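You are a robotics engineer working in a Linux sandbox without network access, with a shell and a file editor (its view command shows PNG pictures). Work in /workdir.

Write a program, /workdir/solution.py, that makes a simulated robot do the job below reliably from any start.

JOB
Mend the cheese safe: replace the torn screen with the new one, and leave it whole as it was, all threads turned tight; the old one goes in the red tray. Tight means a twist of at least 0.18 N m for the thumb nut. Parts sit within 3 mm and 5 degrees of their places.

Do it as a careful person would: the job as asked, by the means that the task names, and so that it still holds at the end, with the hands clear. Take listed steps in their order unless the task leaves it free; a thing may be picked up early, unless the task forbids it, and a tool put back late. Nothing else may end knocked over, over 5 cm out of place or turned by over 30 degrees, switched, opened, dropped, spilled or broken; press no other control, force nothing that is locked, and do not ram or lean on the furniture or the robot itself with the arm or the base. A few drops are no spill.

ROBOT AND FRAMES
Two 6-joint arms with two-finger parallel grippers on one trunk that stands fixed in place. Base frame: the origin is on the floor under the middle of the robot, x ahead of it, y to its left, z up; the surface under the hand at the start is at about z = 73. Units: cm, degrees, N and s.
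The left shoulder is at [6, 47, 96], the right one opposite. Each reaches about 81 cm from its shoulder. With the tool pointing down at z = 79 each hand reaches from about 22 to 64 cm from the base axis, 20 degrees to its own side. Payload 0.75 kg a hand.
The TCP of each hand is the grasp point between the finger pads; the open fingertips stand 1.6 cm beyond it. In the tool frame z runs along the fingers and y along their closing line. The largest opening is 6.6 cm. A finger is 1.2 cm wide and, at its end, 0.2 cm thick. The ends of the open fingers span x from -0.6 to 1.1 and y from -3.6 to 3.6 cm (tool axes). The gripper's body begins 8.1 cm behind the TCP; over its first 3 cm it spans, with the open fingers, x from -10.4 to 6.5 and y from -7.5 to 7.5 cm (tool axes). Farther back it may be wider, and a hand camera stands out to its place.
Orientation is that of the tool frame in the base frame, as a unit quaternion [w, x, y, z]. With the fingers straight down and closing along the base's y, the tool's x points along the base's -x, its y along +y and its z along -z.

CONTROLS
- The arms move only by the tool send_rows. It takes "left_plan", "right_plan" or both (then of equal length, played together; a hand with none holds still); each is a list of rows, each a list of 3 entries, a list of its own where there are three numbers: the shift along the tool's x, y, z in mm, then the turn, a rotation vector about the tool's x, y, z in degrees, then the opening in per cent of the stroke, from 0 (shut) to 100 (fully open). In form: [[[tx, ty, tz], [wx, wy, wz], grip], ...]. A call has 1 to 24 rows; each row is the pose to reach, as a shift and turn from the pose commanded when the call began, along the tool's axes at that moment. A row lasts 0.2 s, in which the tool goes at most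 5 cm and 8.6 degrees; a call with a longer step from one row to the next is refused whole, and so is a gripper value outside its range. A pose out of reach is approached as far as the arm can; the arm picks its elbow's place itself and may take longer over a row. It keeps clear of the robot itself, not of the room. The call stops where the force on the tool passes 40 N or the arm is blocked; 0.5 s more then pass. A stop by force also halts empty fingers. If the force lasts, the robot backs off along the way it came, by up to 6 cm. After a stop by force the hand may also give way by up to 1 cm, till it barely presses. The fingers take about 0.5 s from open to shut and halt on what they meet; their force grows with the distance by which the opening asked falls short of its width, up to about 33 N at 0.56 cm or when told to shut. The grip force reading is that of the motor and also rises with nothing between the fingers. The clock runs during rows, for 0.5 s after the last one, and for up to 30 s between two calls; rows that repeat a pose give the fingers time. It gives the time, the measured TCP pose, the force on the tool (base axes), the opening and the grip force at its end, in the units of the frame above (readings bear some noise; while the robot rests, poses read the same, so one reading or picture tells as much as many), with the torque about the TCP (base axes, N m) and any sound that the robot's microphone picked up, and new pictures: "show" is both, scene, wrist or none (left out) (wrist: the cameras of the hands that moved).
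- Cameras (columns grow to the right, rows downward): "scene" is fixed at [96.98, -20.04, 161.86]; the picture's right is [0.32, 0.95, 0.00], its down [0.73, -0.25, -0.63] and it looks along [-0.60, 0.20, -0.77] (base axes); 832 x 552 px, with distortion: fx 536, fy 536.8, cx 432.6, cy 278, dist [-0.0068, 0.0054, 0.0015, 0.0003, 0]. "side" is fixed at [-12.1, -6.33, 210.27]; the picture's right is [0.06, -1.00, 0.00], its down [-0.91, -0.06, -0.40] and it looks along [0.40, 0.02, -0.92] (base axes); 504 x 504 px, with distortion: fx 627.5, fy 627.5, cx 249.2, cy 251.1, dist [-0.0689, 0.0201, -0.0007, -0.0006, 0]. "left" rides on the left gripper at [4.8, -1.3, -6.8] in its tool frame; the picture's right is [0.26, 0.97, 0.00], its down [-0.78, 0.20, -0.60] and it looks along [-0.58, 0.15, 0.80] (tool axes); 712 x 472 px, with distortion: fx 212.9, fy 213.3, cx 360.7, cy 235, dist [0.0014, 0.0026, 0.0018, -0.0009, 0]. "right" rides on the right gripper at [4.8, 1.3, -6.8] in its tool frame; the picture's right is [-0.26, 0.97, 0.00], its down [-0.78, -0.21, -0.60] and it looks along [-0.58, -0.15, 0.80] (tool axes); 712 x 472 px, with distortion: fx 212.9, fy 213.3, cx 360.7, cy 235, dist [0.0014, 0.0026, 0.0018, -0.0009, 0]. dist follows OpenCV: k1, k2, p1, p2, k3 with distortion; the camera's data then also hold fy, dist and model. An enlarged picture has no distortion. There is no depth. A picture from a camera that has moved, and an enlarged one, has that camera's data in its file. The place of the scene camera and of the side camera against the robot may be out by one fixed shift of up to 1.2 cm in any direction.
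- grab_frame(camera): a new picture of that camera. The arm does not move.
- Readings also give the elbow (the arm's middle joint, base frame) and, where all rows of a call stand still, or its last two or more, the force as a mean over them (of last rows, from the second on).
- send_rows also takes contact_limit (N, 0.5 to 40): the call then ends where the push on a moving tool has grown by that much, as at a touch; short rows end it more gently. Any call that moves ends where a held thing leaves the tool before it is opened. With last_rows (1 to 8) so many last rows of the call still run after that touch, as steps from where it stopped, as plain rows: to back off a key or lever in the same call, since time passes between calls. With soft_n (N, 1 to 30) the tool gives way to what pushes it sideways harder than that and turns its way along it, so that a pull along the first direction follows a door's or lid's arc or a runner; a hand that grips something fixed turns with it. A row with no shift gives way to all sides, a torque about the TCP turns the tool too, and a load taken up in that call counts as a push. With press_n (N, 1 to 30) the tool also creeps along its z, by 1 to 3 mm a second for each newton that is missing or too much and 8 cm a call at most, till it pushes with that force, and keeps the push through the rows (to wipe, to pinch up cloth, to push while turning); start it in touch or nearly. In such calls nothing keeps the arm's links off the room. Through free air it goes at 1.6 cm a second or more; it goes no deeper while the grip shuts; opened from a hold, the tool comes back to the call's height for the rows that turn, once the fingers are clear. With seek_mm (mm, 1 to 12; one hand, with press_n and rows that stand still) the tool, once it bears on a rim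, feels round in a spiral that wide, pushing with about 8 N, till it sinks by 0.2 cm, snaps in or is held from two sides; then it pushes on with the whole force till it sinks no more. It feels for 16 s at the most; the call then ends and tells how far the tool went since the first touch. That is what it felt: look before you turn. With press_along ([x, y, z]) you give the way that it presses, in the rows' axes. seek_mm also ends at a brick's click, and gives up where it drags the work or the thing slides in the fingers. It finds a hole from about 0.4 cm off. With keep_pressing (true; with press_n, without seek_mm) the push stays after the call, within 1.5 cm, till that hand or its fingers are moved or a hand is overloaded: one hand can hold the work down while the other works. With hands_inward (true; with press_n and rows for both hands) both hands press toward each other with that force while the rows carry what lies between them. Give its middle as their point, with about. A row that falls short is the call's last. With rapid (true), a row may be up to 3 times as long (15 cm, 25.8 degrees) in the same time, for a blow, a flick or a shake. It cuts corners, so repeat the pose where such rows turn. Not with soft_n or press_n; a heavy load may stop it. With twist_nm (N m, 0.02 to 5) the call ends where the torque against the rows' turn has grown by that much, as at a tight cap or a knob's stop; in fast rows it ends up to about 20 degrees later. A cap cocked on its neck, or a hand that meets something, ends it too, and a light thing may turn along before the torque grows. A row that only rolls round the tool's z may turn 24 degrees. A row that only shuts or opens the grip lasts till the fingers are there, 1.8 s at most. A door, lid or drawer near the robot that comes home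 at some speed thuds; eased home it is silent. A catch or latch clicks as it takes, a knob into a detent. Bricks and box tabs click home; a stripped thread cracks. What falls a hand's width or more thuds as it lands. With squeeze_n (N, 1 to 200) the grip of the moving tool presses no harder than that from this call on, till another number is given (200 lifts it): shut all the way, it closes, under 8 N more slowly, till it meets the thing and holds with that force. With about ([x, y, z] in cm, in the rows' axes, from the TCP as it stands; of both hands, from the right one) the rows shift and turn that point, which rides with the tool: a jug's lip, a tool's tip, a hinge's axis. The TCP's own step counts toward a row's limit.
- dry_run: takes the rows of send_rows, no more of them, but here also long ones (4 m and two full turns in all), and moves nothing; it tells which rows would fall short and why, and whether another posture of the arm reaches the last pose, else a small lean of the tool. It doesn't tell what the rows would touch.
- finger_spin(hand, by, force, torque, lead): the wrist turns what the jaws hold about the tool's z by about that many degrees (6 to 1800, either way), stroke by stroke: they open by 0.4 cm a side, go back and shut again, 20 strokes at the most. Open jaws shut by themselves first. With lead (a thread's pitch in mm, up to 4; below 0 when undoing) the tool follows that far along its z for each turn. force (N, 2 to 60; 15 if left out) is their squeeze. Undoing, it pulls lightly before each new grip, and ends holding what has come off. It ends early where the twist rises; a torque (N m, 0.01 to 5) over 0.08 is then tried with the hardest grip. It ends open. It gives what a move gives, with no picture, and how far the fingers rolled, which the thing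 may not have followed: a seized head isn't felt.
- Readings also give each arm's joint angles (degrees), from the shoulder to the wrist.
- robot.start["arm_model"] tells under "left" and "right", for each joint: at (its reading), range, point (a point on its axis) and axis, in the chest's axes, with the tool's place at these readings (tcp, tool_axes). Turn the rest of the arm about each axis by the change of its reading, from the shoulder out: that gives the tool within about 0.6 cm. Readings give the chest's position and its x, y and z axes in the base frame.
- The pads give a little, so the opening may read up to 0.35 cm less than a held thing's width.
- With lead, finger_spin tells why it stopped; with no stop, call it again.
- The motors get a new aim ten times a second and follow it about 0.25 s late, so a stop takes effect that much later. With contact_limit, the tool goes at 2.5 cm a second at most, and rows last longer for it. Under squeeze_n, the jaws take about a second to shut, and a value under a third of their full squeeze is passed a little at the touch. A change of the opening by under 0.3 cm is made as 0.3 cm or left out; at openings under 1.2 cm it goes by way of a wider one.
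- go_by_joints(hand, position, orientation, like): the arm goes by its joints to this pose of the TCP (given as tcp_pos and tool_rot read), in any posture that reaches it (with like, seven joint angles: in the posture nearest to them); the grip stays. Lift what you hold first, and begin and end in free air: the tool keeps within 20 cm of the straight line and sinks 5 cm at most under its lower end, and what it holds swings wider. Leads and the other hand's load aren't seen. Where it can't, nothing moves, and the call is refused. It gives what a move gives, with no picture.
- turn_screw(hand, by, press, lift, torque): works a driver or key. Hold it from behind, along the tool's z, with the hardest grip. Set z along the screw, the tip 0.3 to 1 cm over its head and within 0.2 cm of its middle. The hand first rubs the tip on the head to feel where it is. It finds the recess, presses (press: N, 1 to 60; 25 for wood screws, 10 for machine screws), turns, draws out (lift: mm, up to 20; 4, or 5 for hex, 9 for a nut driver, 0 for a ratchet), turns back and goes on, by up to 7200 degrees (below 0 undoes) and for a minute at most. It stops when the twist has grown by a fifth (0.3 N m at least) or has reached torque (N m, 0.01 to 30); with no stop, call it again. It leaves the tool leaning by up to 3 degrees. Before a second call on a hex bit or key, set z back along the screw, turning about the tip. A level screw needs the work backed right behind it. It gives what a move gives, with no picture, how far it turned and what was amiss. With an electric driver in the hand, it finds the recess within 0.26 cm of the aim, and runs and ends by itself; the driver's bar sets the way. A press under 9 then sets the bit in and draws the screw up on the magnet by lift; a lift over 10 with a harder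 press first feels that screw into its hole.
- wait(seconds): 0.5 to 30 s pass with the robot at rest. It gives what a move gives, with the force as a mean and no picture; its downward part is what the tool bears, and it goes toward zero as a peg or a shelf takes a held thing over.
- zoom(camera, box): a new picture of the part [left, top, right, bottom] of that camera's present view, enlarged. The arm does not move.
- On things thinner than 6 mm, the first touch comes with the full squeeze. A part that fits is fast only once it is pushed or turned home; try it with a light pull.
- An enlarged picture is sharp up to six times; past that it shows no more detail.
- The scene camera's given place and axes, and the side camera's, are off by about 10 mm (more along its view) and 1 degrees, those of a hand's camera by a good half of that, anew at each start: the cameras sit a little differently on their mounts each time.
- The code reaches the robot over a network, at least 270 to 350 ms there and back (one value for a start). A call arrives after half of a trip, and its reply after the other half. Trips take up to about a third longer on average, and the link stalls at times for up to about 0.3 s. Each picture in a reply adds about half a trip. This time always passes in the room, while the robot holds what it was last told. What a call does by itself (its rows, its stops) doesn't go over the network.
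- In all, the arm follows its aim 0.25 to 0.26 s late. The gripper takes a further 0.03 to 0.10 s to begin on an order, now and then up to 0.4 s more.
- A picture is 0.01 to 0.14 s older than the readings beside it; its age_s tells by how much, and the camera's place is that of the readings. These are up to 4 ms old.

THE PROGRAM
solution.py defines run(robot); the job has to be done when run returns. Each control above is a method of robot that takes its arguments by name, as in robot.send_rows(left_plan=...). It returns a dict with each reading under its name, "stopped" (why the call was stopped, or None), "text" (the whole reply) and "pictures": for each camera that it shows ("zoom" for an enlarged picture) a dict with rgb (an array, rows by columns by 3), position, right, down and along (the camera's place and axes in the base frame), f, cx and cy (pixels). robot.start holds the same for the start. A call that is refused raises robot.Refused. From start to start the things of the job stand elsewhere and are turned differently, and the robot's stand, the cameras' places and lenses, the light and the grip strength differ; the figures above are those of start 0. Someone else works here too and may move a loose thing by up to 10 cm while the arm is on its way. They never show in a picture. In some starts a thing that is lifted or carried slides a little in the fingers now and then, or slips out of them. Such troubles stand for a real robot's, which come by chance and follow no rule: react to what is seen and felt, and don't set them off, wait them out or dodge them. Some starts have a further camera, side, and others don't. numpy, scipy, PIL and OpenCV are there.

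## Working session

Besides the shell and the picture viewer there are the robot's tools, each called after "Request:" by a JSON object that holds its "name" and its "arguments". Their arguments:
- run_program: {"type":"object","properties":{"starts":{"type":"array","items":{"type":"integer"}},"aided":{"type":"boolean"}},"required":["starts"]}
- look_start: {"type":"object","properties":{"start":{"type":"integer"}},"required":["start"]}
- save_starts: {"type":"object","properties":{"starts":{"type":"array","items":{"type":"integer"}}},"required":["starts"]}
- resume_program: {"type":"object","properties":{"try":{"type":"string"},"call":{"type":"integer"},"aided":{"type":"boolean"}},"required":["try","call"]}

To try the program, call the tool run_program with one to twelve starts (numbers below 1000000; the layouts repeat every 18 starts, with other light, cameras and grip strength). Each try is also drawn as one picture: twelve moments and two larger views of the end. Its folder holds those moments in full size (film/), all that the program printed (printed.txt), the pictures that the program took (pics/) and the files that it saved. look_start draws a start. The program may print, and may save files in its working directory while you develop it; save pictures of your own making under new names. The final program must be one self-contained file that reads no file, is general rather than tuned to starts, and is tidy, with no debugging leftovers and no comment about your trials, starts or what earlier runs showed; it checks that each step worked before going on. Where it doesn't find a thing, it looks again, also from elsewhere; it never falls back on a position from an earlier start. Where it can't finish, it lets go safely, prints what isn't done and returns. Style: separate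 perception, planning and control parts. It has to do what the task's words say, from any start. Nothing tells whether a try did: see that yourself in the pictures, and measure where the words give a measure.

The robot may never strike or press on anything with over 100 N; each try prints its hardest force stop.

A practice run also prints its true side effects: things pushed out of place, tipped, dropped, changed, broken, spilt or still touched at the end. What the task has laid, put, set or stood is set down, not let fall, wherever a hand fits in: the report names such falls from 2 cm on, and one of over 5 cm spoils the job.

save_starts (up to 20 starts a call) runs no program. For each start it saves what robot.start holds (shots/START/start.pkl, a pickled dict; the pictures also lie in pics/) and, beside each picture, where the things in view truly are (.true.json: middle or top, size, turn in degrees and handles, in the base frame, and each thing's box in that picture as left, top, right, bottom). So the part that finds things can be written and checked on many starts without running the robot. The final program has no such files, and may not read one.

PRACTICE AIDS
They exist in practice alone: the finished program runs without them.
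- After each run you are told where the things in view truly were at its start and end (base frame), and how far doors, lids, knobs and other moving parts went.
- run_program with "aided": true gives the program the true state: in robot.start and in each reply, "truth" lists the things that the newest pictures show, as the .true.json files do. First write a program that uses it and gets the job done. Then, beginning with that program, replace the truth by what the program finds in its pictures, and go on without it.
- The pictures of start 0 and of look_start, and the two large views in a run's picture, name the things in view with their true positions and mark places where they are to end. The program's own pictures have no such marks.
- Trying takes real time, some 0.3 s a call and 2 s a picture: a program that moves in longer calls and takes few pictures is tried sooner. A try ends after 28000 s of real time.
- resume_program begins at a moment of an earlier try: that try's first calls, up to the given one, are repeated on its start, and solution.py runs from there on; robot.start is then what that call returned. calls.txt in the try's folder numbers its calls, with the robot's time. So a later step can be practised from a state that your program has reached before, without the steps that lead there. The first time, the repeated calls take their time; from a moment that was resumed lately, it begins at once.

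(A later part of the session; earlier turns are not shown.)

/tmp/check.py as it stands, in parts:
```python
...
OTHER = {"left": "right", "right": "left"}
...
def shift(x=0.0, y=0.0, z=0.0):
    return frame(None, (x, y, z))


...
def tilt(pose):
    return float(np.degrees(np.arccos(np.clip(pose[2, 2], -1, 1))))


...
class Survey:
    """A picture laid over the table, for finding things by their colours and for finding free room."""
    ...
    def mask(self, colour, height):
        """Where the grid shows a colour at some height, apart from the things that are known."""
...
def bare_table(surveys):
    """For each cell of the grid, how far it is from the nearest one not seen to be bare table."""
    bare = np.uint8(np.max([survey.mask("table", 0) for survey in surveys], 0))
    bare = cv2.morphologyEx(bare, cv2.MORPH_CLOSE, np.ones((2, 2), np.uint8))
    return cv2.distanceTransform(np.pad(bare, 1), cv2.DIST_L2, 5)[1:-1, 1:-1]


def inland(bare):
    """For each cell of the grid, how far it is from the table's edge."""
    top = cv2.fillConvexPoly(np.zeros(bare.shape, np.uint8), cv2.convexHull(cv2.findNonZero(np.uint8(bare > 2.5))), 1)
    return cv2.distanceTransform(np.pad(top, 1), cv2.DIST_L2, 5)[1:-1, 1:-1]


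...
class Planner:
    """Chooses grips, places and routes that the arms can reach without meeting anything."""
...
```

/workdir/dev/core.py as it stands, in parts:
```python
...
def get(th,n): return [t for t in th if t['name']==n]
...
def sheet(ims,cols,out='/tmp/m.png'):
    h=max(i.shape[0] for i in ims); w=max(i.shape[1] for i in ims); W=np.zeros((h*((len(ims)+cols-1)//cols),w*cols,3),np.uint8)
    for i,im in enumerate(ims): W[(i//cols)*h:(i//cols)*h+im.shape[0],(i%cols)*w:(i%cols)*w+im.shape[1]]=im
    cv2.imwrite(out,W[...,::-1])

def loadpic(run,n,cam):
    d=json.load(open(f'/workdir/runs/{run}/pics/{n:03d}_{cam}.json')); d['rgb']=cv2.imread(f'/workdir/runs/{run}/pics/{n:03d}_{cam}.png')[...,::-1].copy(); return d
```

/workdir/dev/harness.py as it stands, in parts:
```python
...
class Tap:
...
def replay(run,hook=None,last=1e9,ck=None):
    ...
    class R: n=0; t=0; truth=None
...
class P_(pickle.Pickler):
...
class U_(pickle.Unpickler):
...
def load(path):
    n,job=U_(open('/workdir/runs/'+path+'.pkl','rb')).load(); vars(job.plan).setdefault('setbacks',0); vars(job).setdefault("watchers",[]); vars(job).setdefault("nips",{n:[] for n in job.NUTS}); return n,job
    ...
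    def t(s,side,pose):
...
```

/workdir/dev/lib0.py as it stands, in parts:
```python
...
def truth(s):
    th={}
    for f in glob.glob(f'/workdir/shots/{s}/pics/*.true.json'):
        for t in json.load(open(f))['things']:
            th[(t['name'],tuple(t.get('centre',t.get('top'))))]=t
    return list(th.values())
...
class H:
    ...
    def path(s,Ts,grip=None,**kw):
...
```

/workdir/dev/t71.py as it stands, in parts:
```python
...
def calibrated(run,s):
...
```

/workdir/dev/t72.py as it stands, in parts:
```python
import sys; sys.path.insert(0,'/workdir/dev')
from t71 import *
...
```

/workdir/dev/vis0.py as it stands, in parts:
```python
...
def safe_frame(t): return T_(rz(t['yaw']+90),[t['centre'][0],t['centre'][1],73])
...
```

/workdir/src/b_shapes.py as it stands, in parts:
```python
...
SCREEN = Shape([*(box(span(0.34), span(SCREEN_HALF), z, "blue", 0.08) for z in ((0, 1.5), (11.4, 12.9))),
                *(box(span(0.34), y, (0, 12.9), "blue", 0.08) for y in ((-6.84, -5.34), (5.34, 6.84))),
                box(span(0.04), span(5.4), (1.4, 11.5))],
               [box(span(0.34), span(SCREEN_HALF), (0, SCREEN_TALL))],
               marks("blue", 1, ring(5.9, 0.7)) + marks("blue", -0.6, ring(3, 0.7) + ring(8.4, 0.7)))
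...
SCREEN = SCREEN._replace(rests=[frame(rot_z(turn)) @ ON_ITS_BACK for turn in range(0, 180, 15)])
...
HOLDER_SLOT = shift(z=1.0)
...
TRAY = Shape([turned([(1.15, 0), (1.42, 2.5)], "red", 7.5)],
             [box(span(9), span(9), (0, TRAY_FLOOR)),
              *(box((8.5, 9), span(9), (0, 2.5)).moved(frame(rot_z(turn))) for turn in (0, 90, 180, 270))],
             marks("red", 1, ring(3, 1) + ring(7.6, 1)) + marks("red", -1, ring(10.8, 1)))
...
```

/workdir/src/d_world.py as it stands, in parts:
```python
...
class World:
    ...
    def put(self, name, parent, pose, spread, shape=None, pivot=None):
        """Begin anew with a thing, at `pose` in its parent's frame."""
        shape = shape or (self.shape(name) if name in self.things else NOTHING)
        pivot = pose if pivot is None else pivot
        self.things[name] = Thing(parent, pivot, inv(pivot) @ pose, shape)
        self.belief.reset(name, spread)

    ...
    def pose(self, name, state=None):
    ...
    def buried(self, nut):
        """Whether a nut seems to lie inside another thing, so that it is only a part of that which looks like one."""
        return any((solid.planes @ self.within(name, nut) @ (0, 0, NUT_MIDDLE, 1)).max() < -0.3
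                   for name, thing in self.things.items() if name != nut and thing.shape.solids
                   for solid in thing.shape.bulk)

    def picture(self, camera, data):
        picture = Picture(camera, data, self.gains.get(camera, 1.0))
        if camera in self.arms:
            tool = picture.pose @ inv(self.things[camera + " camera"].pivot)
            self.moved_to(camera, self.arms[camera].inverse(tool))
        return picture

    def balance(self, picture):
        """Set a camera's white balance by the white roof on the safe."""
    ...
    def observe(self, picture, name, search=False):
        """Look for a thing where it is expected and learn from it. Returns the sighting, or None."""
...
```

```bash
cd /workdir; diff bak/src_17/f_plan.py src/f_plan.py; cat > dev/t73.py <<'E'
import sys,os; sys.path.insert(0,'/workdir/dev'); os.makedirs('/tmp/w',exist_ok=True); os.chdir('/tmp/w')
from harness import *
from multiprocessing import Pool
SAVE[0]=False
def one(a):
    run,last=a; out=[]
    def hook(W,R,name,a,r):
        if name=='choose' and 'nut' in a[0]: out.append(f"n{R.n} {r[0] and round(float(r[0].share),2)} tilt {tilt(W.pose(a[0])):.0f}{' BURIED'*int(W.buried(a[0]))}")
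    try: replay(run,hook,last)
    except Exception as e: out.append(repr(e))
    return run,out
with Pool(2) as p:
    for r in p.imap_unordered(one,[('047_start245',526),('044_start245',520),('042_start230',491),('048_start246',462),('049_start251',582),('050_start240',508)]): print(*r,flush=True)
E
time timeout 420 python dev/t73.py
```

```text
73c73,74
<     The sweeps begin at another side each time, and grow wider when many have been needed.
---
>     The sweeps begin at another side each time, and grow wider when many have been needed. An end that was drawn in
>     is pushed out against its place before the other comes down, or that would catch on the rim.
80c81,83
<         both = (0.6 * fitting.along * y + 0.8 * fitting.inset * np.minimum(1, 2 * swell)) * along
---
>         if fitting.inset:
>             height = np.maximum(height, np.interp(rows, (4, 11), (0.35, -0.55)))
>         both = (0.6 * fitting.along * y + 0.8 * fitting.inset * np.minimum(1, rows / 3)) * along
044_start245 ['KeyError(393)']
042_start230 ['KeyError(480)']
048_start246 ['n437 1.0 tilt 1', 'n439 1.0 tilt 0', 'n460 1.0 tilt 2', 'n462 1.0 tilt 2']
047_start245 ['n412 1.0 tilt 76', 'n414 1.0 tilt 36', 'n416 0.93 tilt 37', 'n418 1.0 tilt 86', 'n426 1.0 tilt 84', 'n428 0.9 tilt 88', 'n430 0.96 tilt 85', 'n444 1.0 tilt 83', 'n446 0.93 tilt 34', 'n448 0.96 tilt 36', 'n450 0.97 tilt 31', 'n458 1.0 tilt 84', 'n460 1.0 tilt 83', 'n462 0.86 tilt 82', 'n475 1.0 tilt 83', 'n477 1.0 tilt 6', 'n479 0.93 tilt 7', 'n501 0.96 tilt 38', 'n503 0.94 tilt 38', 'n524 1.0 tilt 2', 'n526 1.0 tilt 2']
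050_start240 ['n479 1.0 tilt 2', 'n481 1.0 tilt 1', 'n506 1.0 tilt 2', 'n508 0.95 tilt 2']
049_start251 ['n466 0.88 tilt 178', 'n470 None tilt 178', 'n474 0.63 tilt 35 BURIED', 'n476 None tilt 35 BURIED', 'n478 0.51 tilt 87', 'n480 0.72 tilt 85', 'n483 0.54 tilt 94', 'n493 0.58 tilt 1', 'n495 0.5 tilt 3 BURIED', 'n499 0.7 tilt 36', 'n501 0.54 tilt 34', 'n505 0.57 tilt 51', 'n514 1.0 tilt 85 BURIED', 'n516 0.57 tilt 90', 'n519 0.59 tilt 91', 'n521 None tilt 91', 'n523 0.9 tilt 178 BURIED', 'n525 0.58 tilt 179 BURIED', 'n538 0.77 tilt 178', 'n542 None tilt 178', 'n546 0.63 tilt 34 BURIED', 'n548 None tilt 34 BURIED', 'n550 0.53 tilt 90', 'n560 0.5 tilt 89', 'n563 0.7 tilt 50', 'n565 0.6 tilt 54', 'n567 0.92 tilt 89 BURIED', 'n569 None tilt 89 BURIED', 'n578 0.67 tilt 92', 'n580 0.57 tilt 87 BURIED', 'n582 None tilt 87 BURIED']
real	5m5.024s
user	8m15.851s
sys	0m11.329s
```

```bash
cd /workdir; grep -v "  see " runs/049_start251/log.txt | cut -c1-260 | tail -14; python - <<'E'
import sys,os; sys.path.insert(0,'/workdir/dev'); os.chdir('/tmp/w')
from harness import *
f=open('/workdir/runs/049_start251/ops.pkl','rb'); U_(f).load()
while True:
    try: name,a,k,o,n,th=U_(f).load()
    except EOFError: break
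    if th and n in (466,470,474,484,486,487,488,489,490,514,523,578,580,582): print(n,[(t['name'],t.get('centre'),t.get('tilt')) for t in th if t['name'] in('thumb nut','screen holder')])
E
python dev/build.py solution.py; diff bak/solution_056.py solution.py
```

```text
    ~~~~~~~~~~~^^^^^
  File "/workdir/src/i_job.py", line 330, in put_on
    side, place = self.take(nut, nut_grip, goal, NUT_WIDTH)
                  ~~~~~~~~~^^^^^^^^^^^^^^^^^^^^^^^^^^^^^^^^
  File "/workdir/src/i_job.py", line 212, in take
    self.stand_up(name)
    ~~~~~~~~~~~~~^^^^^^
  File "/workdir/src/i_job.py", line 230, in stand_up
    (side, yaw, lean, place), lying = self.plan.righting(nut), self.world.pose(nut)
                                      ~~~~~~~~~~~~~~~~~~^^^^^
  File "/workdir/src/f_plan.py", line 315, in righting
    raise Trouble(f"neither hand can take the {nut}")
core.Trouble: neither hand can take the second nut

466 [('thumb nut', [33.5, 132.5, 1.0], 37), ('thumb nut', [43.6, -19.4, 73.8], 0), ('screen holder', [58.2, 6.0, 74.5], 0)]
470 [('thumb nut', [33.5, 132.5, 1.0], 37), ('thumb nut', [43.6, -19.4, 73.8], 0), ('screen holder', [58.2, 6.0, 74.5], 0)]
474 [('thumb nut', [33.5, 132.5, 1.0], 37), ('thumb nut', [43.6, -19.4, 73.8], 0), ('screen holder', [58.2, 6.0, 74.5], 0)]
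486 [('thumb nut', [33.5, 132.5, 1.0], 37), ('thumb nut', [43.6, -19.4, 73.8], 0)]
487 [('thumb nut', [33.5, 132.5, 1.0], 37), ('thumb nut', [43.6, -19.4, 73.8], 0)]
488 [('thumb nut', [33.5, 132.5, 1.0], 37), ('thumb nut', [43.6, -19.4, 73.8], 0)]
489 [('thumb nut', [33.5, 132.5, 1.0], 37), ('thumb nut', [43.6, -19.4, 73.8], 0)]
514 [('thumb nut', [33.5, 132.5, 1.0], 37), ('thumb nut', [43.6, -19.4, 73.8], 0), ('screen holder', [58.2, 6.0, 74.5], 0)]
523 [('thumb nut', [33.5, 132.5, 1.0], 37), ('thumb nut', [43.6, -19.4, 73.8], 0), ('screen holder', [58.2, 6.0, 74.5], 0)]
578 [('thumb nut', [33.5, 132.5, 1.0], 37), ('thumb nut', [43.6, -19.4, 73.8], 0), ('screen holder', [58.2, 6.0, 74.5], 0)]
580 [('thumb nut', [33.5, 132.5, 1.0], 37), ('thumb nut', [43.6, -19.4, 73.8], 0), ('screen holder', [58.2, 6.0, 74.5], 0)]
582 [('thumb nut', [33.5, 132.5, 1.0], 37), ('thumb nut', [43.6, -19.4, 73.8], 0), ('screen holder', [58.2, 6.0, 74.5], 0)]
unused ['run']
undefined []
unknown attrs []
long [] lines 2531
245c245
< def turned(profile, colour=None, half=0.0):
---
> def turned(profile, colour=None, half=0.0, facet=15):
247c247
<     angles = np.radians(np.arange(7.5, 360, 15))
---
>     angles = np.radians(np.arange(facet / 2, 360, facet))
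327c327,328
<              turned([(0.68, 0), (0.68, 0.6)], "brass"), turned([(0.31, 1.59), (0.31, 1.6)], "hollow")],
---
>              turned([(0.68, 0), (0.68, 0.6)], "brass"), turned([(0.31, 1.59), (0.31, 1.6)], "hollow"),
>              turned([(0.31, 0), (0.31, 0.01)], "hollow", facet=30)],
825a827,832
>     def buried(self, nut):
>         """Whether a nut seems to lie inside another thing, so that it is only a part of that which looks like one."""
>         return any((solid.planes @ self.within(name, nut) @ (0, 0, NUT_MIDDLE, 1)).max() < -0.3
>                    for name, thing in self.things.items() if name != nut and thing.shape.solids
>                    for solid in thing.shape.bulk)
> 
1769c1776
<             if not seen or seen.share < 0.6:
---
>             if not seen or seen.share < 0.6 or (shape is NUT and world.buried(name)):
```

```bash
cd /workdir; cp solution.py bak/solution_057.py; cp -r src bak/src_20; grep -n -E "NOTE|TRACE|SEEN|open\(|truth|pickle|imwrite" solution.py | head
```

```text
(no output)
```

Request:
{"name": "run_program", "arguments": {"starts": [437,440,441,442,443,444,445,446,447,448,449,450]}}

```text
start 437: the program ran to its end; ended at 1735 s after 769 calls; force stops 0; side effects: none; picture: runs/058_start437/film.png
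truly, at the start (base frame, cm): cheese safe middle [45.6, 6.7, 81.8], turned -106.0 degrees; new screen middle [63.8, 23.2, 80.4], turned -87.0 degrees; fly screen middle [43.5, -0.4, 81.6], turned -16.0 degrees; fly screen middle [52.7, 4.7, 81.6], turned -106.0 degrees; safe roof middle [45.6, 6.7, 90.2], turned -106.0 degrees; thumb nut middle [40.2, 16.3, 90.0], turned -106.0 degrees; thumb nut middle [50.9, -2.9, 90.0], turned -106.0 degrees; torn screen middle [38.5, 8.7, 81.6], turned -106.0 degrees; scrap tray top [49.9, -25.6, 73.4], turned -113.0 degrees; red tray middle [49.9, -25.6, 74.2], turned -113.0 degrees; screen holder middle [63.8, 23.2, 74.5], turned -87.0 degrees
truly, at the end (base frame, cm): cheese safe middle [46.3, 5.9, 81.8], turned -107.0 degrees; new screen middle [39.2, 8.1, 81.6], turned -107.0 degrees; fly screen middle [44.1, -1.2, 81.6], turned -17.0 degrees; fly screen middle [53.4, 3.7, 81.6], turned -107.0 degrees; safe roof middle [46.3, 5.9, 90.2], turned -107.0 degrees; thumb nut middle [41.1, 15.6, 90.0], turned 85.0 degrees; thumb nut middle [51.4, -3.8, 90.0], turned 48.0 degrees; torn screen middle [51.0, -23.9, 73.7], turned 67.0 degrees; scrap tray top [50.0, -25.5, 73.4], turned -113.0 degrees; red tray middle [50.0, -25.5, 74.2], turned -113.0 degrees
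The cheese safe is mended.

start 440: the program ran to its end; ended at 1439 s after 684 calls; force stops 0; side effects: none; picture: runs/058_start440/film.png
truly, at the start (base frame, cm): cheese safe middle [40.0, -1.1, 81.8], turned -115.0 degrees; new screen middle [46.1, 29.5, 80.4], turned -110.0 degrees; fly screen middle [36.8, -7.7, 81.6], turned -25.0 degrees; fly screen middle [46.6, -4.2, 81.6], turned -115.0 degrees; fly screen middle [43.1, 5.6, 81.6], turned -25.0 degrees; safe roof middle [40.0, -1.1, 90.2], turned -115.0 degrees; thumb nut middle [36.3, 9.3, 90.0], turned -115.0 degrees; thumb nut middle [43.6, -11.4, 90.0], turned -115.0 degrees; torn screen middle [33.3, 2.1, 81.6], turned -115.0 degrees; scrap tray top [36.9, -25.9, 73.4], turned -108.0 degrees; screen holder middle [46.1, 29.5, 74.5], turned -110.0 degrees; red tray middle [36.9, -25.9, 74.2], turned -108.0 degrees
truly, at the end (base frame, cm): cheese safe middle [38.9, -1.2, 81.8], turned -118.0 degrees; new screen middle [32.3, 2.3, 81.6], turned -118.0 degrees; fly screen middle [35.3, -7.8, 81.6], turned -29.0 degrees; fly screen middle [45.3, -4.7, 81.6], turned -118.0 degrees; fly screen middle [42.4, 5.3, 81.6], turned -28.0 degrees; safe roof middle [38.8, -1.1, 90.2], turned -118.0 degrees; thumb nut middle [35.7, 9.3, 90.0], turned 78.0 degrees; thumb nut middle [42.0, -11.7, 90.0], turned 88.0 degrees; torn screen middle [37.6, -23.7, 73.7], turned 71.0 degrees; scrap tray top [37.0, -25.4, 73.4], turned -108.0 degrees; red tray middle [37.0, -25.4, 74.2], turned -108.0 degrees; screen holder middle [45.9, 29.6, 74.5], turned -111.0 degrees
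The cheese safe is mended.

start 441: the program ran to its end; ended at 1691 s after 788 calls; force stops 0; side effects: none; picture: runs/058_start441/film.png
truly, at the start (base frame, cm): cheese safe middle [34.1, -3.8, 81.8], turned -80.0 degrees; new screen middle [49.1, 26.8, 80.4], turned -85.0 degrees; fly screen middle [35.4, -11.1, 81.6], turned 10.0 degrees; fly screen middle [41.3, -2.5, 81.6], turned -80.0 degrees; fly screen middle [32.8, 3.5, 81.6], turned 10.0 degrees; safe roof middle [34.1, -3.8, 90.2], turned -80.0 degrees; thumb nut middle [25.1, 2.5, 90.0], turned -80.0 degrees; thumb nut middle [43.0, -10.0, 90.0], turned -80.0 degrees; torn screen middle [26.8, -5.1, 81.6], turned -80.0 degrees; scrap tray top [35.6, -29.2, 73.4], turned -100.0 degrees; red tray middle [35.6, -29.2, 74.2], turned -100.0 degrees; screen holder middle [49.1, 26.8, 74.5], turned -85.0 degrees
truly, at the end (base frame, cm): cheese safe middle [33.7, -3.9, 81.8], turned -81.0 degrees; new screen middle [26.3, -5.1, 81.6], turned -81.0 degrees; fly screen middle [34.8, -11.2, 81.6], turned 9.0 degrees; fly screen middle [41.0, -2.8, 81.6], turned -81.0 degrees; fly screen middle [32.5, 3.4, 81.6], turned 9.0 degrees; safe roof middle [33.7, -3.8, 90.2], turned -81.0 degrees; thumb nut middle [24.8, 2.5, 90.0], turned 102.0 degrees; thumb nut middle [42.5, -10.4, 90.0], turned 7.0 degrees; torn screen middle [35.9, -26.8, 73.7], turned 81.0 degrees; scrap tray top [35.9, -28.6, 73.4], turned -99.0 degrees; red tray middle [35.9, -28.6, 74.2], turned -99.0 degrees; screen holder middle [48.8, 26.8, 74.5], turned -85.0 degrees
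The cheese safe is mended.

start 442: the program ran to its end; ended at 1563 s after 697 calls; force stops 0; side effects: none; picture: runs/058_start442/film.png
truly, at the start (base frame, cm): cheese safe middle [41.8, 6.5, 81.8], turned -125.0 degrees; new screen middle [52.7, 31.2, 80.4], turned -57.0 degrees; fly screen middle [37.6, 0.4, 81.6], turned -35.0 degrees; fly screen middle [47.9, 2.3, 81.6], turned -125.0 degrees; fly screen middle [46.1, 12.6, 81.6], turned -35.0 degrees; safe roof middle [41.8, 6.5, 90.2], turned -125.0 degrees; thumb nut middle [39.9, 17.3, 90.0], turned -125.0 degrees; thumb nut middle [43.8, -4.3, 90.0], turned -125.0 degrees; torn screen middle [35.8, 10.7, 81.6], turned -125.0 degrees; scrap tray top [54.5, -22.3, 73.4], turned -68.0 degrees; screen holder middle [52.7, 31.2, 74.5], turned -57.0 degrees
truly, at the end (base frame, cm): cheese safe middle [41.8, 6.5, 81.8], turned -125.0 degrees; new screen middle [35.8, 10.7, 81.6], turned -125.0 degrees; fly screen middle [37.6, 0.4, 81.6], turned -35.0 degrees; fly screen middle [47.9, 2.2, 81.6], turned -125.0 degrees; fly screen middle [46.1, 12.6, 81.6], turned -35.0 degrees; safe roof middle [41.9, 6.4, 90.2], turned -125.0 degrees; thumb nut middle [40.0, 17.3, 90.0], turned 67.0 degrees; thumb nut middle [43.6, -4.3, 90.0], turned 14.0 degrees; torn screen middle [54.8, -23.4, 73.7], turned 112.0 degrees; scrap tray top [54.5, -22.3, 73.4], turned -68.0 degrees; screen holder middle [52.6, 31.2, 74.5], turned -57.0 degrees
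The cheese safe is mended.

start 443: the program ran to its end; ended at 1478 s after 699 calls; force stops 0; side effects: none; picture: runs/058_start443/film.png
truly, at the start (base frame, cm): cheese safe middle [40.9, 3.5, 81.8], turned -114.0 degrees; new screen middle [48.1, 31.0, 80.4], turned -95.0 degrees; fly screen middle [37.8, -3.3, 81.6], turned -24.0 degrees; fly screen middle [47.6, 0.4, 81.6], turned -114.0 degrees; fly screen middle [43.9, 10.2, 81.6], turned -24.0 degrees; safe roof middle [40.9, 3.5, 90.2], turned -114.0 degrees; thumb nut middle [37.0, 13.7, 90.0], turned -114.0 degrees; thumb nut middle [44.7, -6.8, 90.0], turned -114.0 degrees; torn screen middle [34.1, 6.5, 81.6], turned -114.0 degrees; scrap tray top [40.4, -23.4, 73.4], turned -89.0 degrees; red tray middle [40.4, -23.4, 74.2], turned -89.0 degrees; screen holder middle [48.1, 31.0, 74.5], turned -95.0 degrees
truly, at the end (base frame, cm): cheese safe middle [41.0, 3.8, 81.8], turned -121.0 degrees; new screen middle [34.7, 7.6, 81.6], turned -121.0 degrees; fly screen middle [37.3, -2.6, 81.6], turned -31.0 degrees; fly screen middle [47.4, 0.0, 81.6], turned -121.0 degrees; fly screen middle [44.8, 10.2, 81.6], turned -31.0 degrees; safe roof middle [41.1, 3.8, 90.2], turned -121.0 degrees; thumb nut middle [38.3, 14.4, 90.0], turned 28.0 degrees; thumb nut middle [43.7, -6.8, 90.0], turned 28.0 degrees; torn screen middle [41.0, -23.6, 73.7], turned 1.0 degrees; scrap tray top [40.7, -23.4, 73.4], turned -89.0 degrees; red tray middle [40.7, -23.4, 74.2], turned -89.0 degrees; screen holder middle [48.1, 31.0, 74.5], turned -94.0 degrees
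The cheese safe is mended.

start 444: the program ran to its end; ended at 1968 s after 937 calls; force stops 0; side effects: none; picture: runs/058_start444/film.png
truly, at the start (base frame, cm): cheese safe middle [33.2, 11.8, 81.8], turned -40.0 degrees; new screen middle [38.4, 32.2, 80.4], turned -55.0 degrees; fly screen middle [38.9, 7.0, 81.6], turned 50.0 degrees; fly screen middle [38.0, 17.4, 81.6], turned -40.0 degrees; fly screen middle [27.6, 16.6, 81.6], turned 50.0 degrees; safe roof middle [33.2, 11.8, 90.2], turned -40.0 degrees; thumb nut middle [22.3, 10.9, 90.0], turned -40.0 degrees; thumb nut middle [44.2, 12.7, 90.0], turned -40.0 degrees; torn screen middle [28.4, 6.2, 81.6], turned -40.0 degrees; scrap tray top [67.1, -16.7, 73.4], turned -49.0 degrees; screen holder middle [38.4, 32.2, 74.5], turned -55.0 degrees
truly, at the end (base frame, cm): cheese safe middle [33.2, 12.2, 81.8], turned -38.0 degrees; new screen middle [28.7, 6.4, 81.6], turned -38.0 degrees; fly screen middle [39.0, 7.6, 81.6], turned 52.0 degrees; fly screen middle [37.8, 18.1, 81.6], turned -38.0 degrees; fly screen middle [27.3, 16.8, 81.6], turned 52.0 degrees; safe roof middle [33.3, 12.3, 90.2], turned -38.0 degrees; thumb nut middle [22.3, 10.9, 90.0], turned -120.0 degrees; thumb nut middle [44.1, 13.5, 90.0], turned 175.0 degrees; torn screen middle [68.3, -15.6, 73.7], turned 41.0 degrees; scrap tray top [66.9, -16.8, 73.4], turned -49.0 degrees; screen holder middle [38.4, 32.2, 74.5], turned -55.0 degrees
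The cheese safe is mended.

start 445: the program ran to its end; ended at 1684 s after 790 calls; force stops 0; side effects: none; picture: runs/058_start445/film.png
truly, at the start (base frame, cm): cheese safe middle [42.1, 2.7, 81.8], turned -77.0 degrees; new screen middle [47.4, 26.5, 80.4], turned -97.0 degrees; fly screen middle [43.8, -4.5, 81.6], turned 13.0 degrees; fly screen middle [49.3, 4.5, 81.6], turned -77.0 degrees; fly screen middle [40.4, 9.9, 81.6], turned 13.0 degrees; safe roof middle [42.1, 2.7, 90.2], turned -77.0 degrees; thumb nut middle [32.8, 8.5, 90.0], turned -77.0 degrees; thumb nut middle [51.5, -3.0, 90.0], turned -77.0 degrees; torn screen middle [34.9, 1.0, 81.6], turned -77.0 degrees; scrap tray top [41.8, -23.9, 73.4], turned -112.0 degrees; red tray middle [41.8, -23.9, 74.2], turned -112.0 degrees; screen holder middle [47.4, 26.5, 74.5], turned -97.0 degrees
truly, at the end (base frame, cm): cheese safe middle [42.8, 2.8, 81.8], turned -79.0 degrees; new screen middle [35.5, 1.4, 81.6], turned -79.0 degrees; fly screen middle [44.2, -4.5, 81.6], turned 11.0 degrees; fly screen middle [50.1, 4.2, 81.6], turned -79.0 degrees; fly screen middle [41.5, 10.0, 81.6], turned 10.0 degrees; safe roof middle [42.9, 2.8, 90.2], turned -79.0 degrees; thumb nut middle [33.8, 9.0, 90.0], turned 126.0 degrees; thumb nut middle [51.9, -3.4, 90.0], turned 76.0 degrees; torn screen middle [41.9, -23.7, 73.7], turned 68.0 degrees; scrap tray top [41.9, -23.7, 73.4], turned -112.0 degrees; red tray middle [41.9, -23.7, 74.2], turned -112.0 degrees; screen holder middle [47.5, 26.5, 74.5], turned -97.0 degrees
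The cheese safe is mended.

start 446: the program ran to its end; ended at 1939 s after 770 calls; force stops 0; side effects: none; picture: runs/058_start446/film.png
truly, at the start (base frame, cm): cheese safe middle [39.7, 8.4, 81.8], turned -36.0 degrees; new screen middle [28.3, 30.8, 80.4], turned -37.0 degrees; fly screen middle [45.6, 4.0, 81.6], turned 54.0 degrees; fly screen middle [44.0, 14.3, 81.6], turned -36.0 degrees; fly screen middle [33.7, 12.7, 81.6], turned 54.0 degrees; safe roof middle [39.7, 8.4, 90.2], turned -36.0 degrees; thumb nut middle [28.8, 6.7, 90.0], turned -36.0 degrees; thumb nut middle [50.5, 10.1, 90.0], turned -36.0 degrees; torn screen middle [35.3, 2.4, 81.6], turned -36.0 degrees; scrap tray top [64.8, -14.4, 73.4], turned -43.0 degrees; screen holder middle [28.3, 30.8, 74.5], turned -37.0 degrees; red tray middle [64.8, -14.4, 74.2], turned -43.0 degrees
truly, at the end (base frame, cm): cheese safe middle [40.0, 9.2, 81.8], turned -35.0 degrees; new screen middle [35.7, 3.3, 81.6], turned -35.0 degrees; fly screen middle [46.0, 4.9, 81.6], turned 55.0 degrees; fly screen middle [44.3, 15.3, 81.6], turned -35.0 degrees; fly screen middle [33.9, 13.5, 81.6], turned 54.0 degrees; safe roof middle [40.1, 9.2, 90.2], turned -35.0 degrees; thumb nut middle [29.2, 7.4, 90.0], turned 117.0 degrees; thumb nut middle [50.8, 11.1, 90.0], turned 110.0 degrees; torn screen middle [65.1, -13.9, 73.7], turned 47.0 degrees; scrap tray top [65.0, -14.1, 73.4], turned -43.0 degrees; screen holder middle [28.3, 30.8, 74.5], turned -37.0 degrees
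The cheese safe is mended.

start 447: the program ran to its end; ended at 1705 s after 765 calls; force stops 0; side effects: none; picture: runs/058_start447/film.png
truly, at the start (base frame, cm): cheese safe middle [43.1, 0.8, 81.8], turned -117.0 degrees; new screen middle [52.3, 30.4, 80.4], turned -76.0 degrees; fly screen middle [39.8, -5.8, 81.6], turned -27.0 degrees; fly screen middle [49.7, -2.6, 81.6], turned -117.0 degrees; fly screen middle [46.5, 7.4, 81.6], turned -27.0 degrees; safe roof middle [43.1, 0.8, 90.2], turned -117.0 degrees; thumb nut middle [39.8, 11.3, 90.0], turned -117.0 degrees; thumb nut middle [46.5, -9.6, 90.0], turned -117.0 degrees; torn screen middle [36.6, 4.2, 81.6], turned -117.0 degrees; scrap tray top [56.3, -24.7, 73.4], turned -80.0 degrees; screen holder middle [52.3, 30.4, 74.5], turned -76.0 degrees; red tray middle [56.3, -24.7, 74.2], turned -80.0 degrees
truly, at the end (base frame, cm): cheese safe middle [43.0, 1.1, 81.8], turned -120.0 degrees; new screen middle [36.5, 4.8, 81.6], turned -120.0 degrees; fly screen middle [39.3, -5.3, 81.6], turned -30.0 degrees; fly screen middle [49.4, -2.6, 81.6], turned -120.0 degrees; fly screen middle [46.7, 7.5, 81.6], turned -30.0 degrees; safe roof middle [43.1, 1.1, 90.2], turned -120.0 degrees; thumb nut middle [40.1, 11.7, 90.0], turned 51.0 degrees; thumb nut middle [45.9, -9.5, 90.0], turned 28.0 degrees; torn screen middle [57.0, -24.3, 73.7], turned 10.0 degrees; scrap tray top [56.3, -24.7, 73.4], turned -80.0 degrees; screen holder middle [52.3, 30.4, 74.5], turned -76.0 degrees
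The cheese safe is mended.

start 448: the program ran to its end; ended at 487 s after 210 calls; force stops 0; side effects: safe nut is still touched; picture: runs/058_start448/film.png
truly, at the start (base frame, cm): cheese safe middle [42.5, 11.2, 81.8], turned -56.0 degrees; new screen middle [52.7, 38.9, 80.4], turned -65.0 degrees; fly screen middle [46.7, 5.1, 81.6], turned 34.0 degrees; fly screen middle [48.6, 15.3, 81.6], turned -56.0 degrees; fly screen middle [38.3, 17.3, 81.6], turned 34.0 degrees; safe roof middle [42.5, 11.2, 90.2], turned -56.0 degrees; thumb nut middle [31.7, 13.2, 90.0], turned -56.0 degrees; thumb nut middle [53.3, 9.2, 90.0], turned -56.0 degrees; torn screen middle [36.4, 7.0, 81.6], turned -56.0 degrees; scrap tray top [43.6, -19.1, 73.4], turned -126.0 degrees; screen holder middle [52.7, 38.9, 74.5], turned -65.0 degrees; red tray middle [43.6, -19.1, 74.2], turned -126.0 degrees
truly, at the end (base frame, cm): cheese safe middle [43.6, 11.8, 81.8], turned -56.0 degrees; new screen middle [52.7, 38.9, 80.4], turned -65.0 degrees; fly screen middle [47.8, 5.7, 81.6], turned 34.0 degrees; fly screen middle [49.8, 15.9, 81.6], turned -56.0 degrees; fly screen middle [39.5, 17.9, 81.6], turned 34.0 degrees; safe roof middle [43.6, 11.8, 90.2], turned -56.0 degrees; thumb nut middle [32.9, 13.8, 90.0], turned -56.0 degrees; thumb nut middle [27.0, 37.2, 109.8], turned 104.0 degrees; torn screen middle [37.5, 7.6, 81.6], turned -56.0 degrees; scrap tray top [43.6, -19.1, 73.4], turned -126.0 degrees; red tray middle [43.6, -19.1, 74.2], turned -126.0 degrees; screen holder middle [52.7, 38.9, 74.5], turned -65.0 degrees
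Could not take off the first nut: there is no room on the table for the first nut.
Not done: take off the first nut; take off the second nut; take off the roof; pull out the torn screen; lay the torn screen in the tray; put in the new screen; put the roof back; screw the second nut back on; screw the first nut back on; draw the hands clear.

start 449: the program ran to its end; ended at 1742 s after 798 calls; force stops 0; side effects: none; picture: runs/058_start449/film.png
truly, at the start (base frame, cm): cheese safe middle [41.4, 2.9, 81.8], turned -81.0 degrees; new screen middle [58.4, 6.0, 80.4], turned -93.0 degrees; fly screen middle [42.6, -4.4, 81.6], turned 9.0 degrees; fly screen middle [48.8, 4.1, 81.6], turned -81.0 degrees; fly screen middle [40.3, 10.2, 81.6], turned 9.0 degrees; safe roof middle [41.4, 2.9, 90.2], turned -81.0 degrees; thumb nut middle [32.6, 9.4, 90.0], turned -81.0 degrees; thumb nut middle [50.3, -3.5, 90.0], turned -81.0 degrees; torn screen middle [34.1, 1.8, 81.6], turned -81.0 degrees; scrap tray top [48.0, -38.8, 73.4], turned 128.0 degrees; screen holder middle [58.4, 6.0, 74.5], turned -93.0 degrees; red tray middle [48.0, -38.8, 74.2], turned 128.0 degrees
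truly, at the end (base frame, cm): cheese safe middle [42.0, 2.9, 81.8], turned -84.0 degrees; new screen middle [34.6, 2.0, 81.6], turned -84.0 degrees; fly screen middle [42.8, -4.5, 81.6], turned 6.0 degrees; fly screen middle [49.4, 3.7, 81.6], turned -84.0 degrees; fly screen middle [41.1, 10.2, 81.6], turned 6.0 degrees; safe roof middle [42.0, 2.8, 90.2], turned -84.0 degrees; thumb nut middle [33.4, 9.7, 90.0], turned 127.0 degrees; thumb nut middle [50.5, -4.0, 90.0], turned -12.0 degrees; torn screen middle [49.3, -39.2, 73.7], turned -51.0 degrees; scrap tray top [48.2, -39.3, 73.4], turned 129.0 degrees; red tray middle [48.2, -39.3, 74.2], turned 129.0 degrees
The cheese safe is mended.

start 450: the program ran to its end; ended at 1977 s after 935 calls; force stops 0; side effects: none; picture: runs/058_start450/film.png
truly, at the start (base frame, cm): cheese safe middle [45.0, 12.9, 81.8], turned -84.0 degrees; new screen middle [61.1, 23.0, 80.4], turned -96.0 degrees; fly screen middle [45.7, 5.5, 81.6], turned 6.0 degrees; fly screen middle [52.3, 13.6, 81.6], turned -84.0 degrees; fly screen middle [44.2, 20.2, 81.6], turned 6.0 degrees; safe roof middle [45.0, 12.9, 90.2], turned -84.0 degrees; thumb nut middle [36.4, 19.7, 90.0], turned -84.0 degrees; thumb nut middle [53.5, 6.0, 90.0], turned -84.0 degrees; torn screen middle [37.6, 12.1, 81.6], turned -84.0 degrees; scrap tray top [55.4, -27.1, 73.4], turned 88.0 degrees; screen holder middle [61.1, 23.0, 74.5], turned -96.0 degrees; red tray middle [55.4, -27.1, 74.2], turned 88.0 degrees
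truly, at the end (base frame, cm): cheese safe middle [45.6, 13.3, 81.8], turned -87.0 degrees; new screen middle [38.2, 12.9, 81.6], turned -87.0 degrees; fly screen middle [46.0, 5.9, 81.6], turned 3.0 degrees; fly screen middle [52.9, 13.7, 81.6], turned -87.0 degrees; fly screen middle [45.2, 20.6, 81.6], turned 4.0 degrees; safe roof middle [45.6, 13.2, 90.2], turned -87.0 degrees; thumb nut middle [37.4, 20.5, 90.0], turned 70.0 degrees; thumb nut middle [53.8, 6.0, 90.0], turned -4.0 degrees; torn screen middle [57.5, -27.2, 73.7], turned -2.0 degrees; scrap tray top [55.7, -27.1, 73.4], turned 88.0 degrees
The cheese safe is mended.
```

Request:
{"name": "save_starts", "arguments": {"starts": [448]}}

```text
shots/448: start.pkl, pics/000_scene.true.json, pics/000_right.true.json, pics/000_left.true.json, pics/000_side.true.json
```

```bash
cd /workdir; for s in 437 $(seq 440 450); do echo $s $(grep wait runs/058_start$s/calls.txt | tr '\n' ';'); done; ls runs/058_start448/pics | grep png | sort -n | awk -F_ '$1<90 || $1>195' | tr '\n' ' '; cat > dev/t74.py <<'E'
import sys; sys.path.insert(0,'/workdir/dev')
from t71 import *
run='058_start448'; W=calibrated(run,448); th=truth(448)
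W.put('tray','table',shift(z=-73)@safe_frame(get(th,'red tray')[0]),np.zeros(6),TRAY); W.put('new screen','holder',HOLDER_SLOT,np.zeros(6),SCREEN)
fs=sorted((int(os.path.basename(f).split('_')[0]),os.path.basename(f)[4:-4]) for f in glob.glob(f'/workdir/runs/{run}/pics/0*.png'))
for n,c in fs:
    if n in (54,55) and c not in OTHER or (c=='right' and 34<n<53):
        p=W.picture(c,loadpic(run,n,c)); W.observe(p,'safe',True)
        if c not in W.gains: W.balance(p)
last=max(n for n,c in fs if c=='scene'); S=[Survey(W,W.picture(c,loadpic(run,n,c))) for n,c in fs if last<=n<last+len(W.cameras)]
bare=bare_table(S); P=Planner(W); P.bare=bare; P_(open('/tmp/w/448b.pkl','wb')).dump((W,bare,S))
big=lambda m:cv2.resize(np.uint8(np.dstack([m]*3) if m.ndim==2 else m),(513,303),interpolation=0)
ims=[cv2.resize(s.picture.rgb,(513,340)) for s in S[:3]]+[big(255*s.mask('table',0)) for s in S[:3]]+[big(np.clip(bare*30,0,255)),big(np.clip(inland(bare)*15,0,255))]
n=max(int(os.path.basename(f).split('_')[0]) for f in glob.glob(f'/workdir/runs/{run}/pics/*left.png')); ims.append(cv2.resize(loadpic(run,n,'left')['rgb'],(513,340)))
sheet(ims,3); print([s.table for s in S],(bare>1.9).sum())
E
python dev/t74.py 2>&1 | grep -v Sighting
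```

```text
437
440
441 431 932.6 s wait;
442
443
444 474 984.1 s wait;495 1014.1 s wait;505 1031.3 s wait;589 1199.0 s wait;
445
446
447
448 200 473.7 s wait;202 475.7 s wait;204 477.8 s wait;206 479.8 s wait;208 481.8 s wait;
449
450
000_left.png 000_right.png 000_scene.png 000_side.png 004_scene.png 005_right.png 006_left.png 007_side.png 010_left.png 013_left.png 016_left.png 018_left.png 021_left.png 024_left.png 027_left.png 029_left.png 032_left.png 036_right.png 038_right.png 041_right.png 044_right.png 047_right.png 049_right.png 052_right.png 054_scene.png 055_side.png 056_scene.png 057_right.png 058_left.png 059_side.png 061_left.png 064_left.png 066_scene.png 067_right.png 068_left.png 069_side.png 071_right.png 074_right.png 076_scene.png 077_side.png 078_scene.png 079_right.png 080_left.png 081_side.png 085_right.png 196_left.png 202_left.png 206_left.png 211_left.png 218_left.png 223_left.png 226_left.png 234_left.png 236_left.png 238_left.png 240_left.png 242_left.png 244_left.png [array([145.37, 161.19, 154.13], dtype=float32), array([146.18, 166.17, 158.64], dtype=float32), array([158.91, 175.07, 168.28], dtype=float32), array([141.44, 155.34, 146.99], dtype=float32)] 7360
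```

View /tmp/m.png

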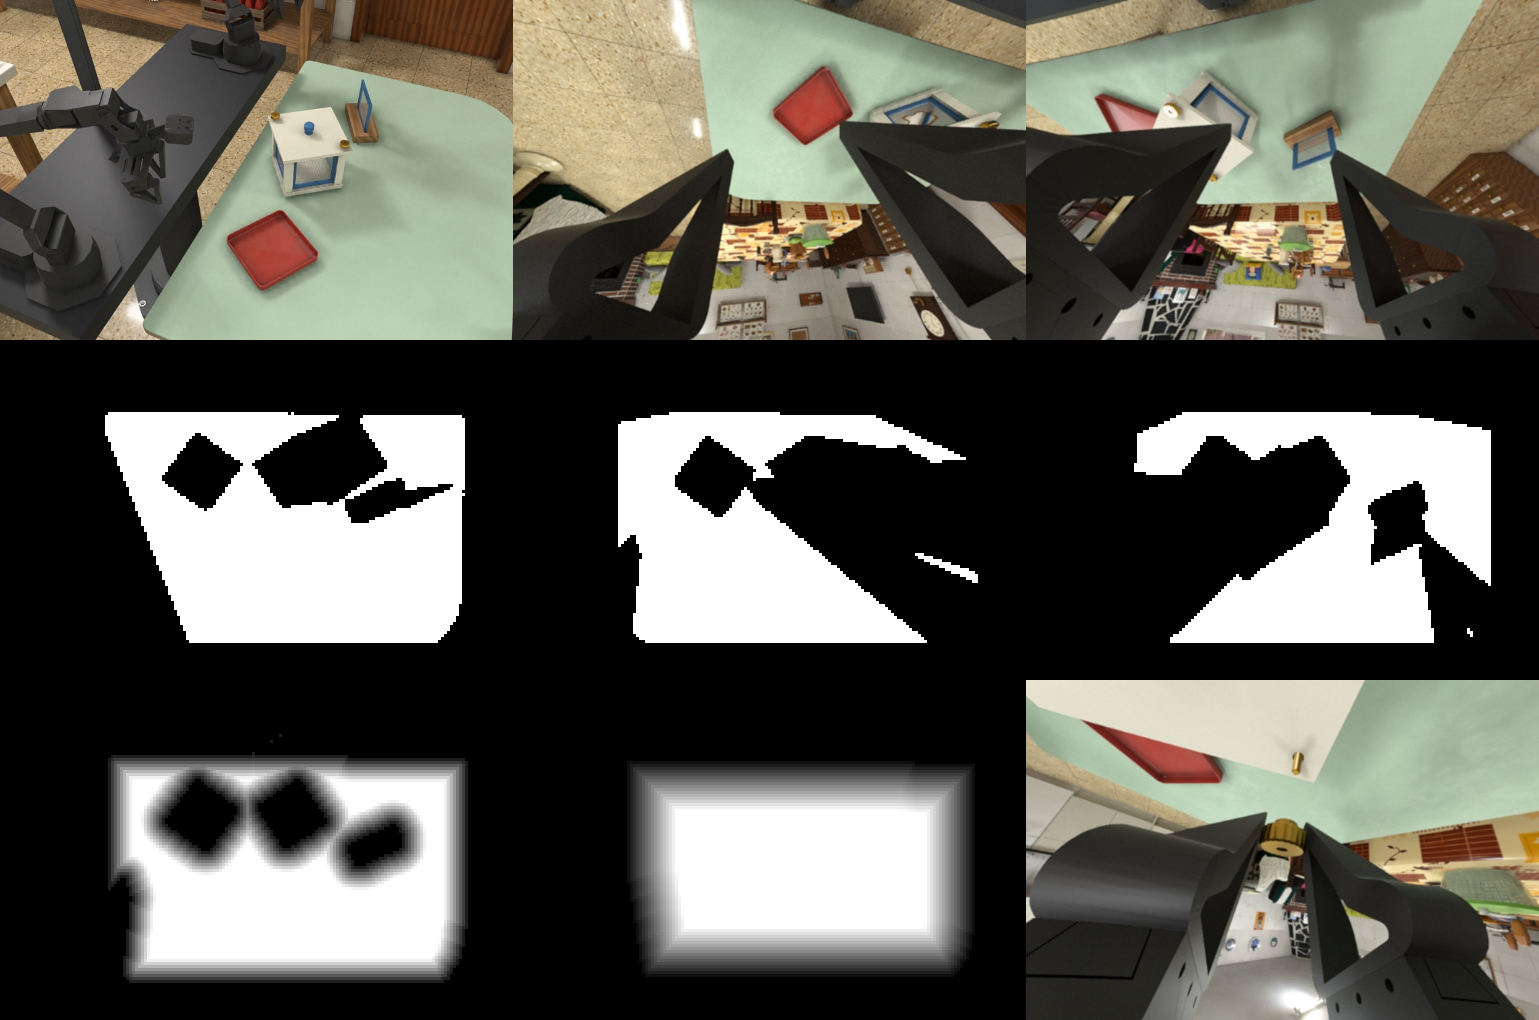

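```bash
cd /workdir; cmp solution.py bak/solution_057.py && echo same; ls src; grep -n "def park" -A60 src/i_job.py | head -150
```

```text
same
a_geometry.py
b_shapes.py
c_picture.py
d_world.py
e_search.py
f_plan.py
g_control.py
h_crew.py
i_job.py
219:    def park(self, name):
220-        """Put a held thing on the bare table: upright if the hand can do that, else as it hangs."""
221-        world, side, shape = self.world, self.parent(name), self.world.shape(name)
222-        self.feel(side, name)
223-        for rest in (shape.rests[0], resting(shape.bulk, world.pose(name)[:3, :3])):
224-            place = self.plan.parking(side, name, world.within(name, side), rest)
225-            if place is not None:
226-                self.set_down(side, name, place)
227-                return self.confirm(self.look(side), name)
228-        raise Trouble(f"there is no room on the table for the {name}")
229-
230-    def stand_up(self, nut):
231-        """Move a nut that lies awkwardly to a handy place, turning it upright as far as one go allows."""
232-        (side, yaw, lean, place), lying = self.plan.righting(nut), self.world.pose(nut)
233-        NOTE("right", nut, side, yaw, lean, tilt(lying), tilt(place))
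234-        grip = inv(lying) @ lying_nut_grip(lying, yaw, lean)
235-        width = np.ptp(np.vstack([solid.corners for solid in NUT.solids]) @ grip[:3, 1])
236-        self.lift(side, nut, lambda pose: lying_nut_grip(pose, yaw, lean), width)
237-        self.set_down(side, nut, place, grip)
238-        self.lost[nut] = self.world.pose(nut)
239-        self.find_again(nut)
240-
241-    # -------------------------------------------------------------------- nuts
242-
243-    def height(self, nut):
244-        """How far a nut stands over the roof."""
245-        return self.world.within("safe", nut)[2, 3] - ROOF_TOP
246-
247-    def begin_strokes(self, nut):
248-        """Bring one hand round a nut, with the other bearing on the roof so that the safe stays put."""
249-        world, plan = self.world, self.plan.strokes(nut)
250-        NOTE("plan", plan.side, plan.lean, plan.yaws[0], plan.yaws[-1])
251-        helper = self.arms[OTHER[plan.side]]
252-        self.retire(plan.side)
253-        helper.open_to(0)
254-        self.travel(helper.side, shift(z=4) @ world.pose("safe") @ plan.helper)
255-        self.confirm(self.look(helper.side), "safe")
256-        helper.go(shift(z=0.8) @ world.pose("safe") @ plan.helper, 1.0)
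257-        self.steady(plan)
258-        self.approach(plan.side, nut, lambda _: self.on_nut(nut, plan, np.median(plan.yaws)), 4.0)
259-        return plan
260-
261-    def steady(self, plan):
262-        self.arms[OTHER[plan.side]].go(shift(z=-1.0) @ self.world.pose("safe") @ plan.helper, 0.3, free=False)
263-
264-    def end_strokes(self, plan):
265-        self.arms[OTHER[plan.side]].rise(3, 0.8, free=False)
266-        self.retire(OTHER[plan.side])
267-
268-    def on_nut(self, nut, plan, yaw):
269-        return shift(*self.world.pose(nut)[:3, 3]) @ nut_grip(yaw, plan.lean, self.height(nut))
270-
271-    def swing(self, nut, plan, last):
272-        """Let go of a nut and go round it with open fingers, then see where it stands."""
273-        arm, pace, middle = self.arms[plan.side], 8 if plan.lean else 20, np.median(plan.yaws)
274-        first = middle + wrap(heading(arm.pose[:3, 1]) - 90 - middle)
275-        arm.open_to(4.0)
276-        yaws = np.linspace(first, last, int(abs(last - first) / pace) + 2)[1:]
277-        arm.send(arm.commands_for([self.on_nut(nut, plan, yaw) for yaw in yaws], 1.2 * pace), rapid=True, show="wrist")
278-        self.world.belief.loosen(nut, (0.01, 0.01, 0.1, 0, 0, 0))
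279-        self.confirm(self.world.picture(plan.side, arm.reply["pictures"][plan.side]), nut)
```

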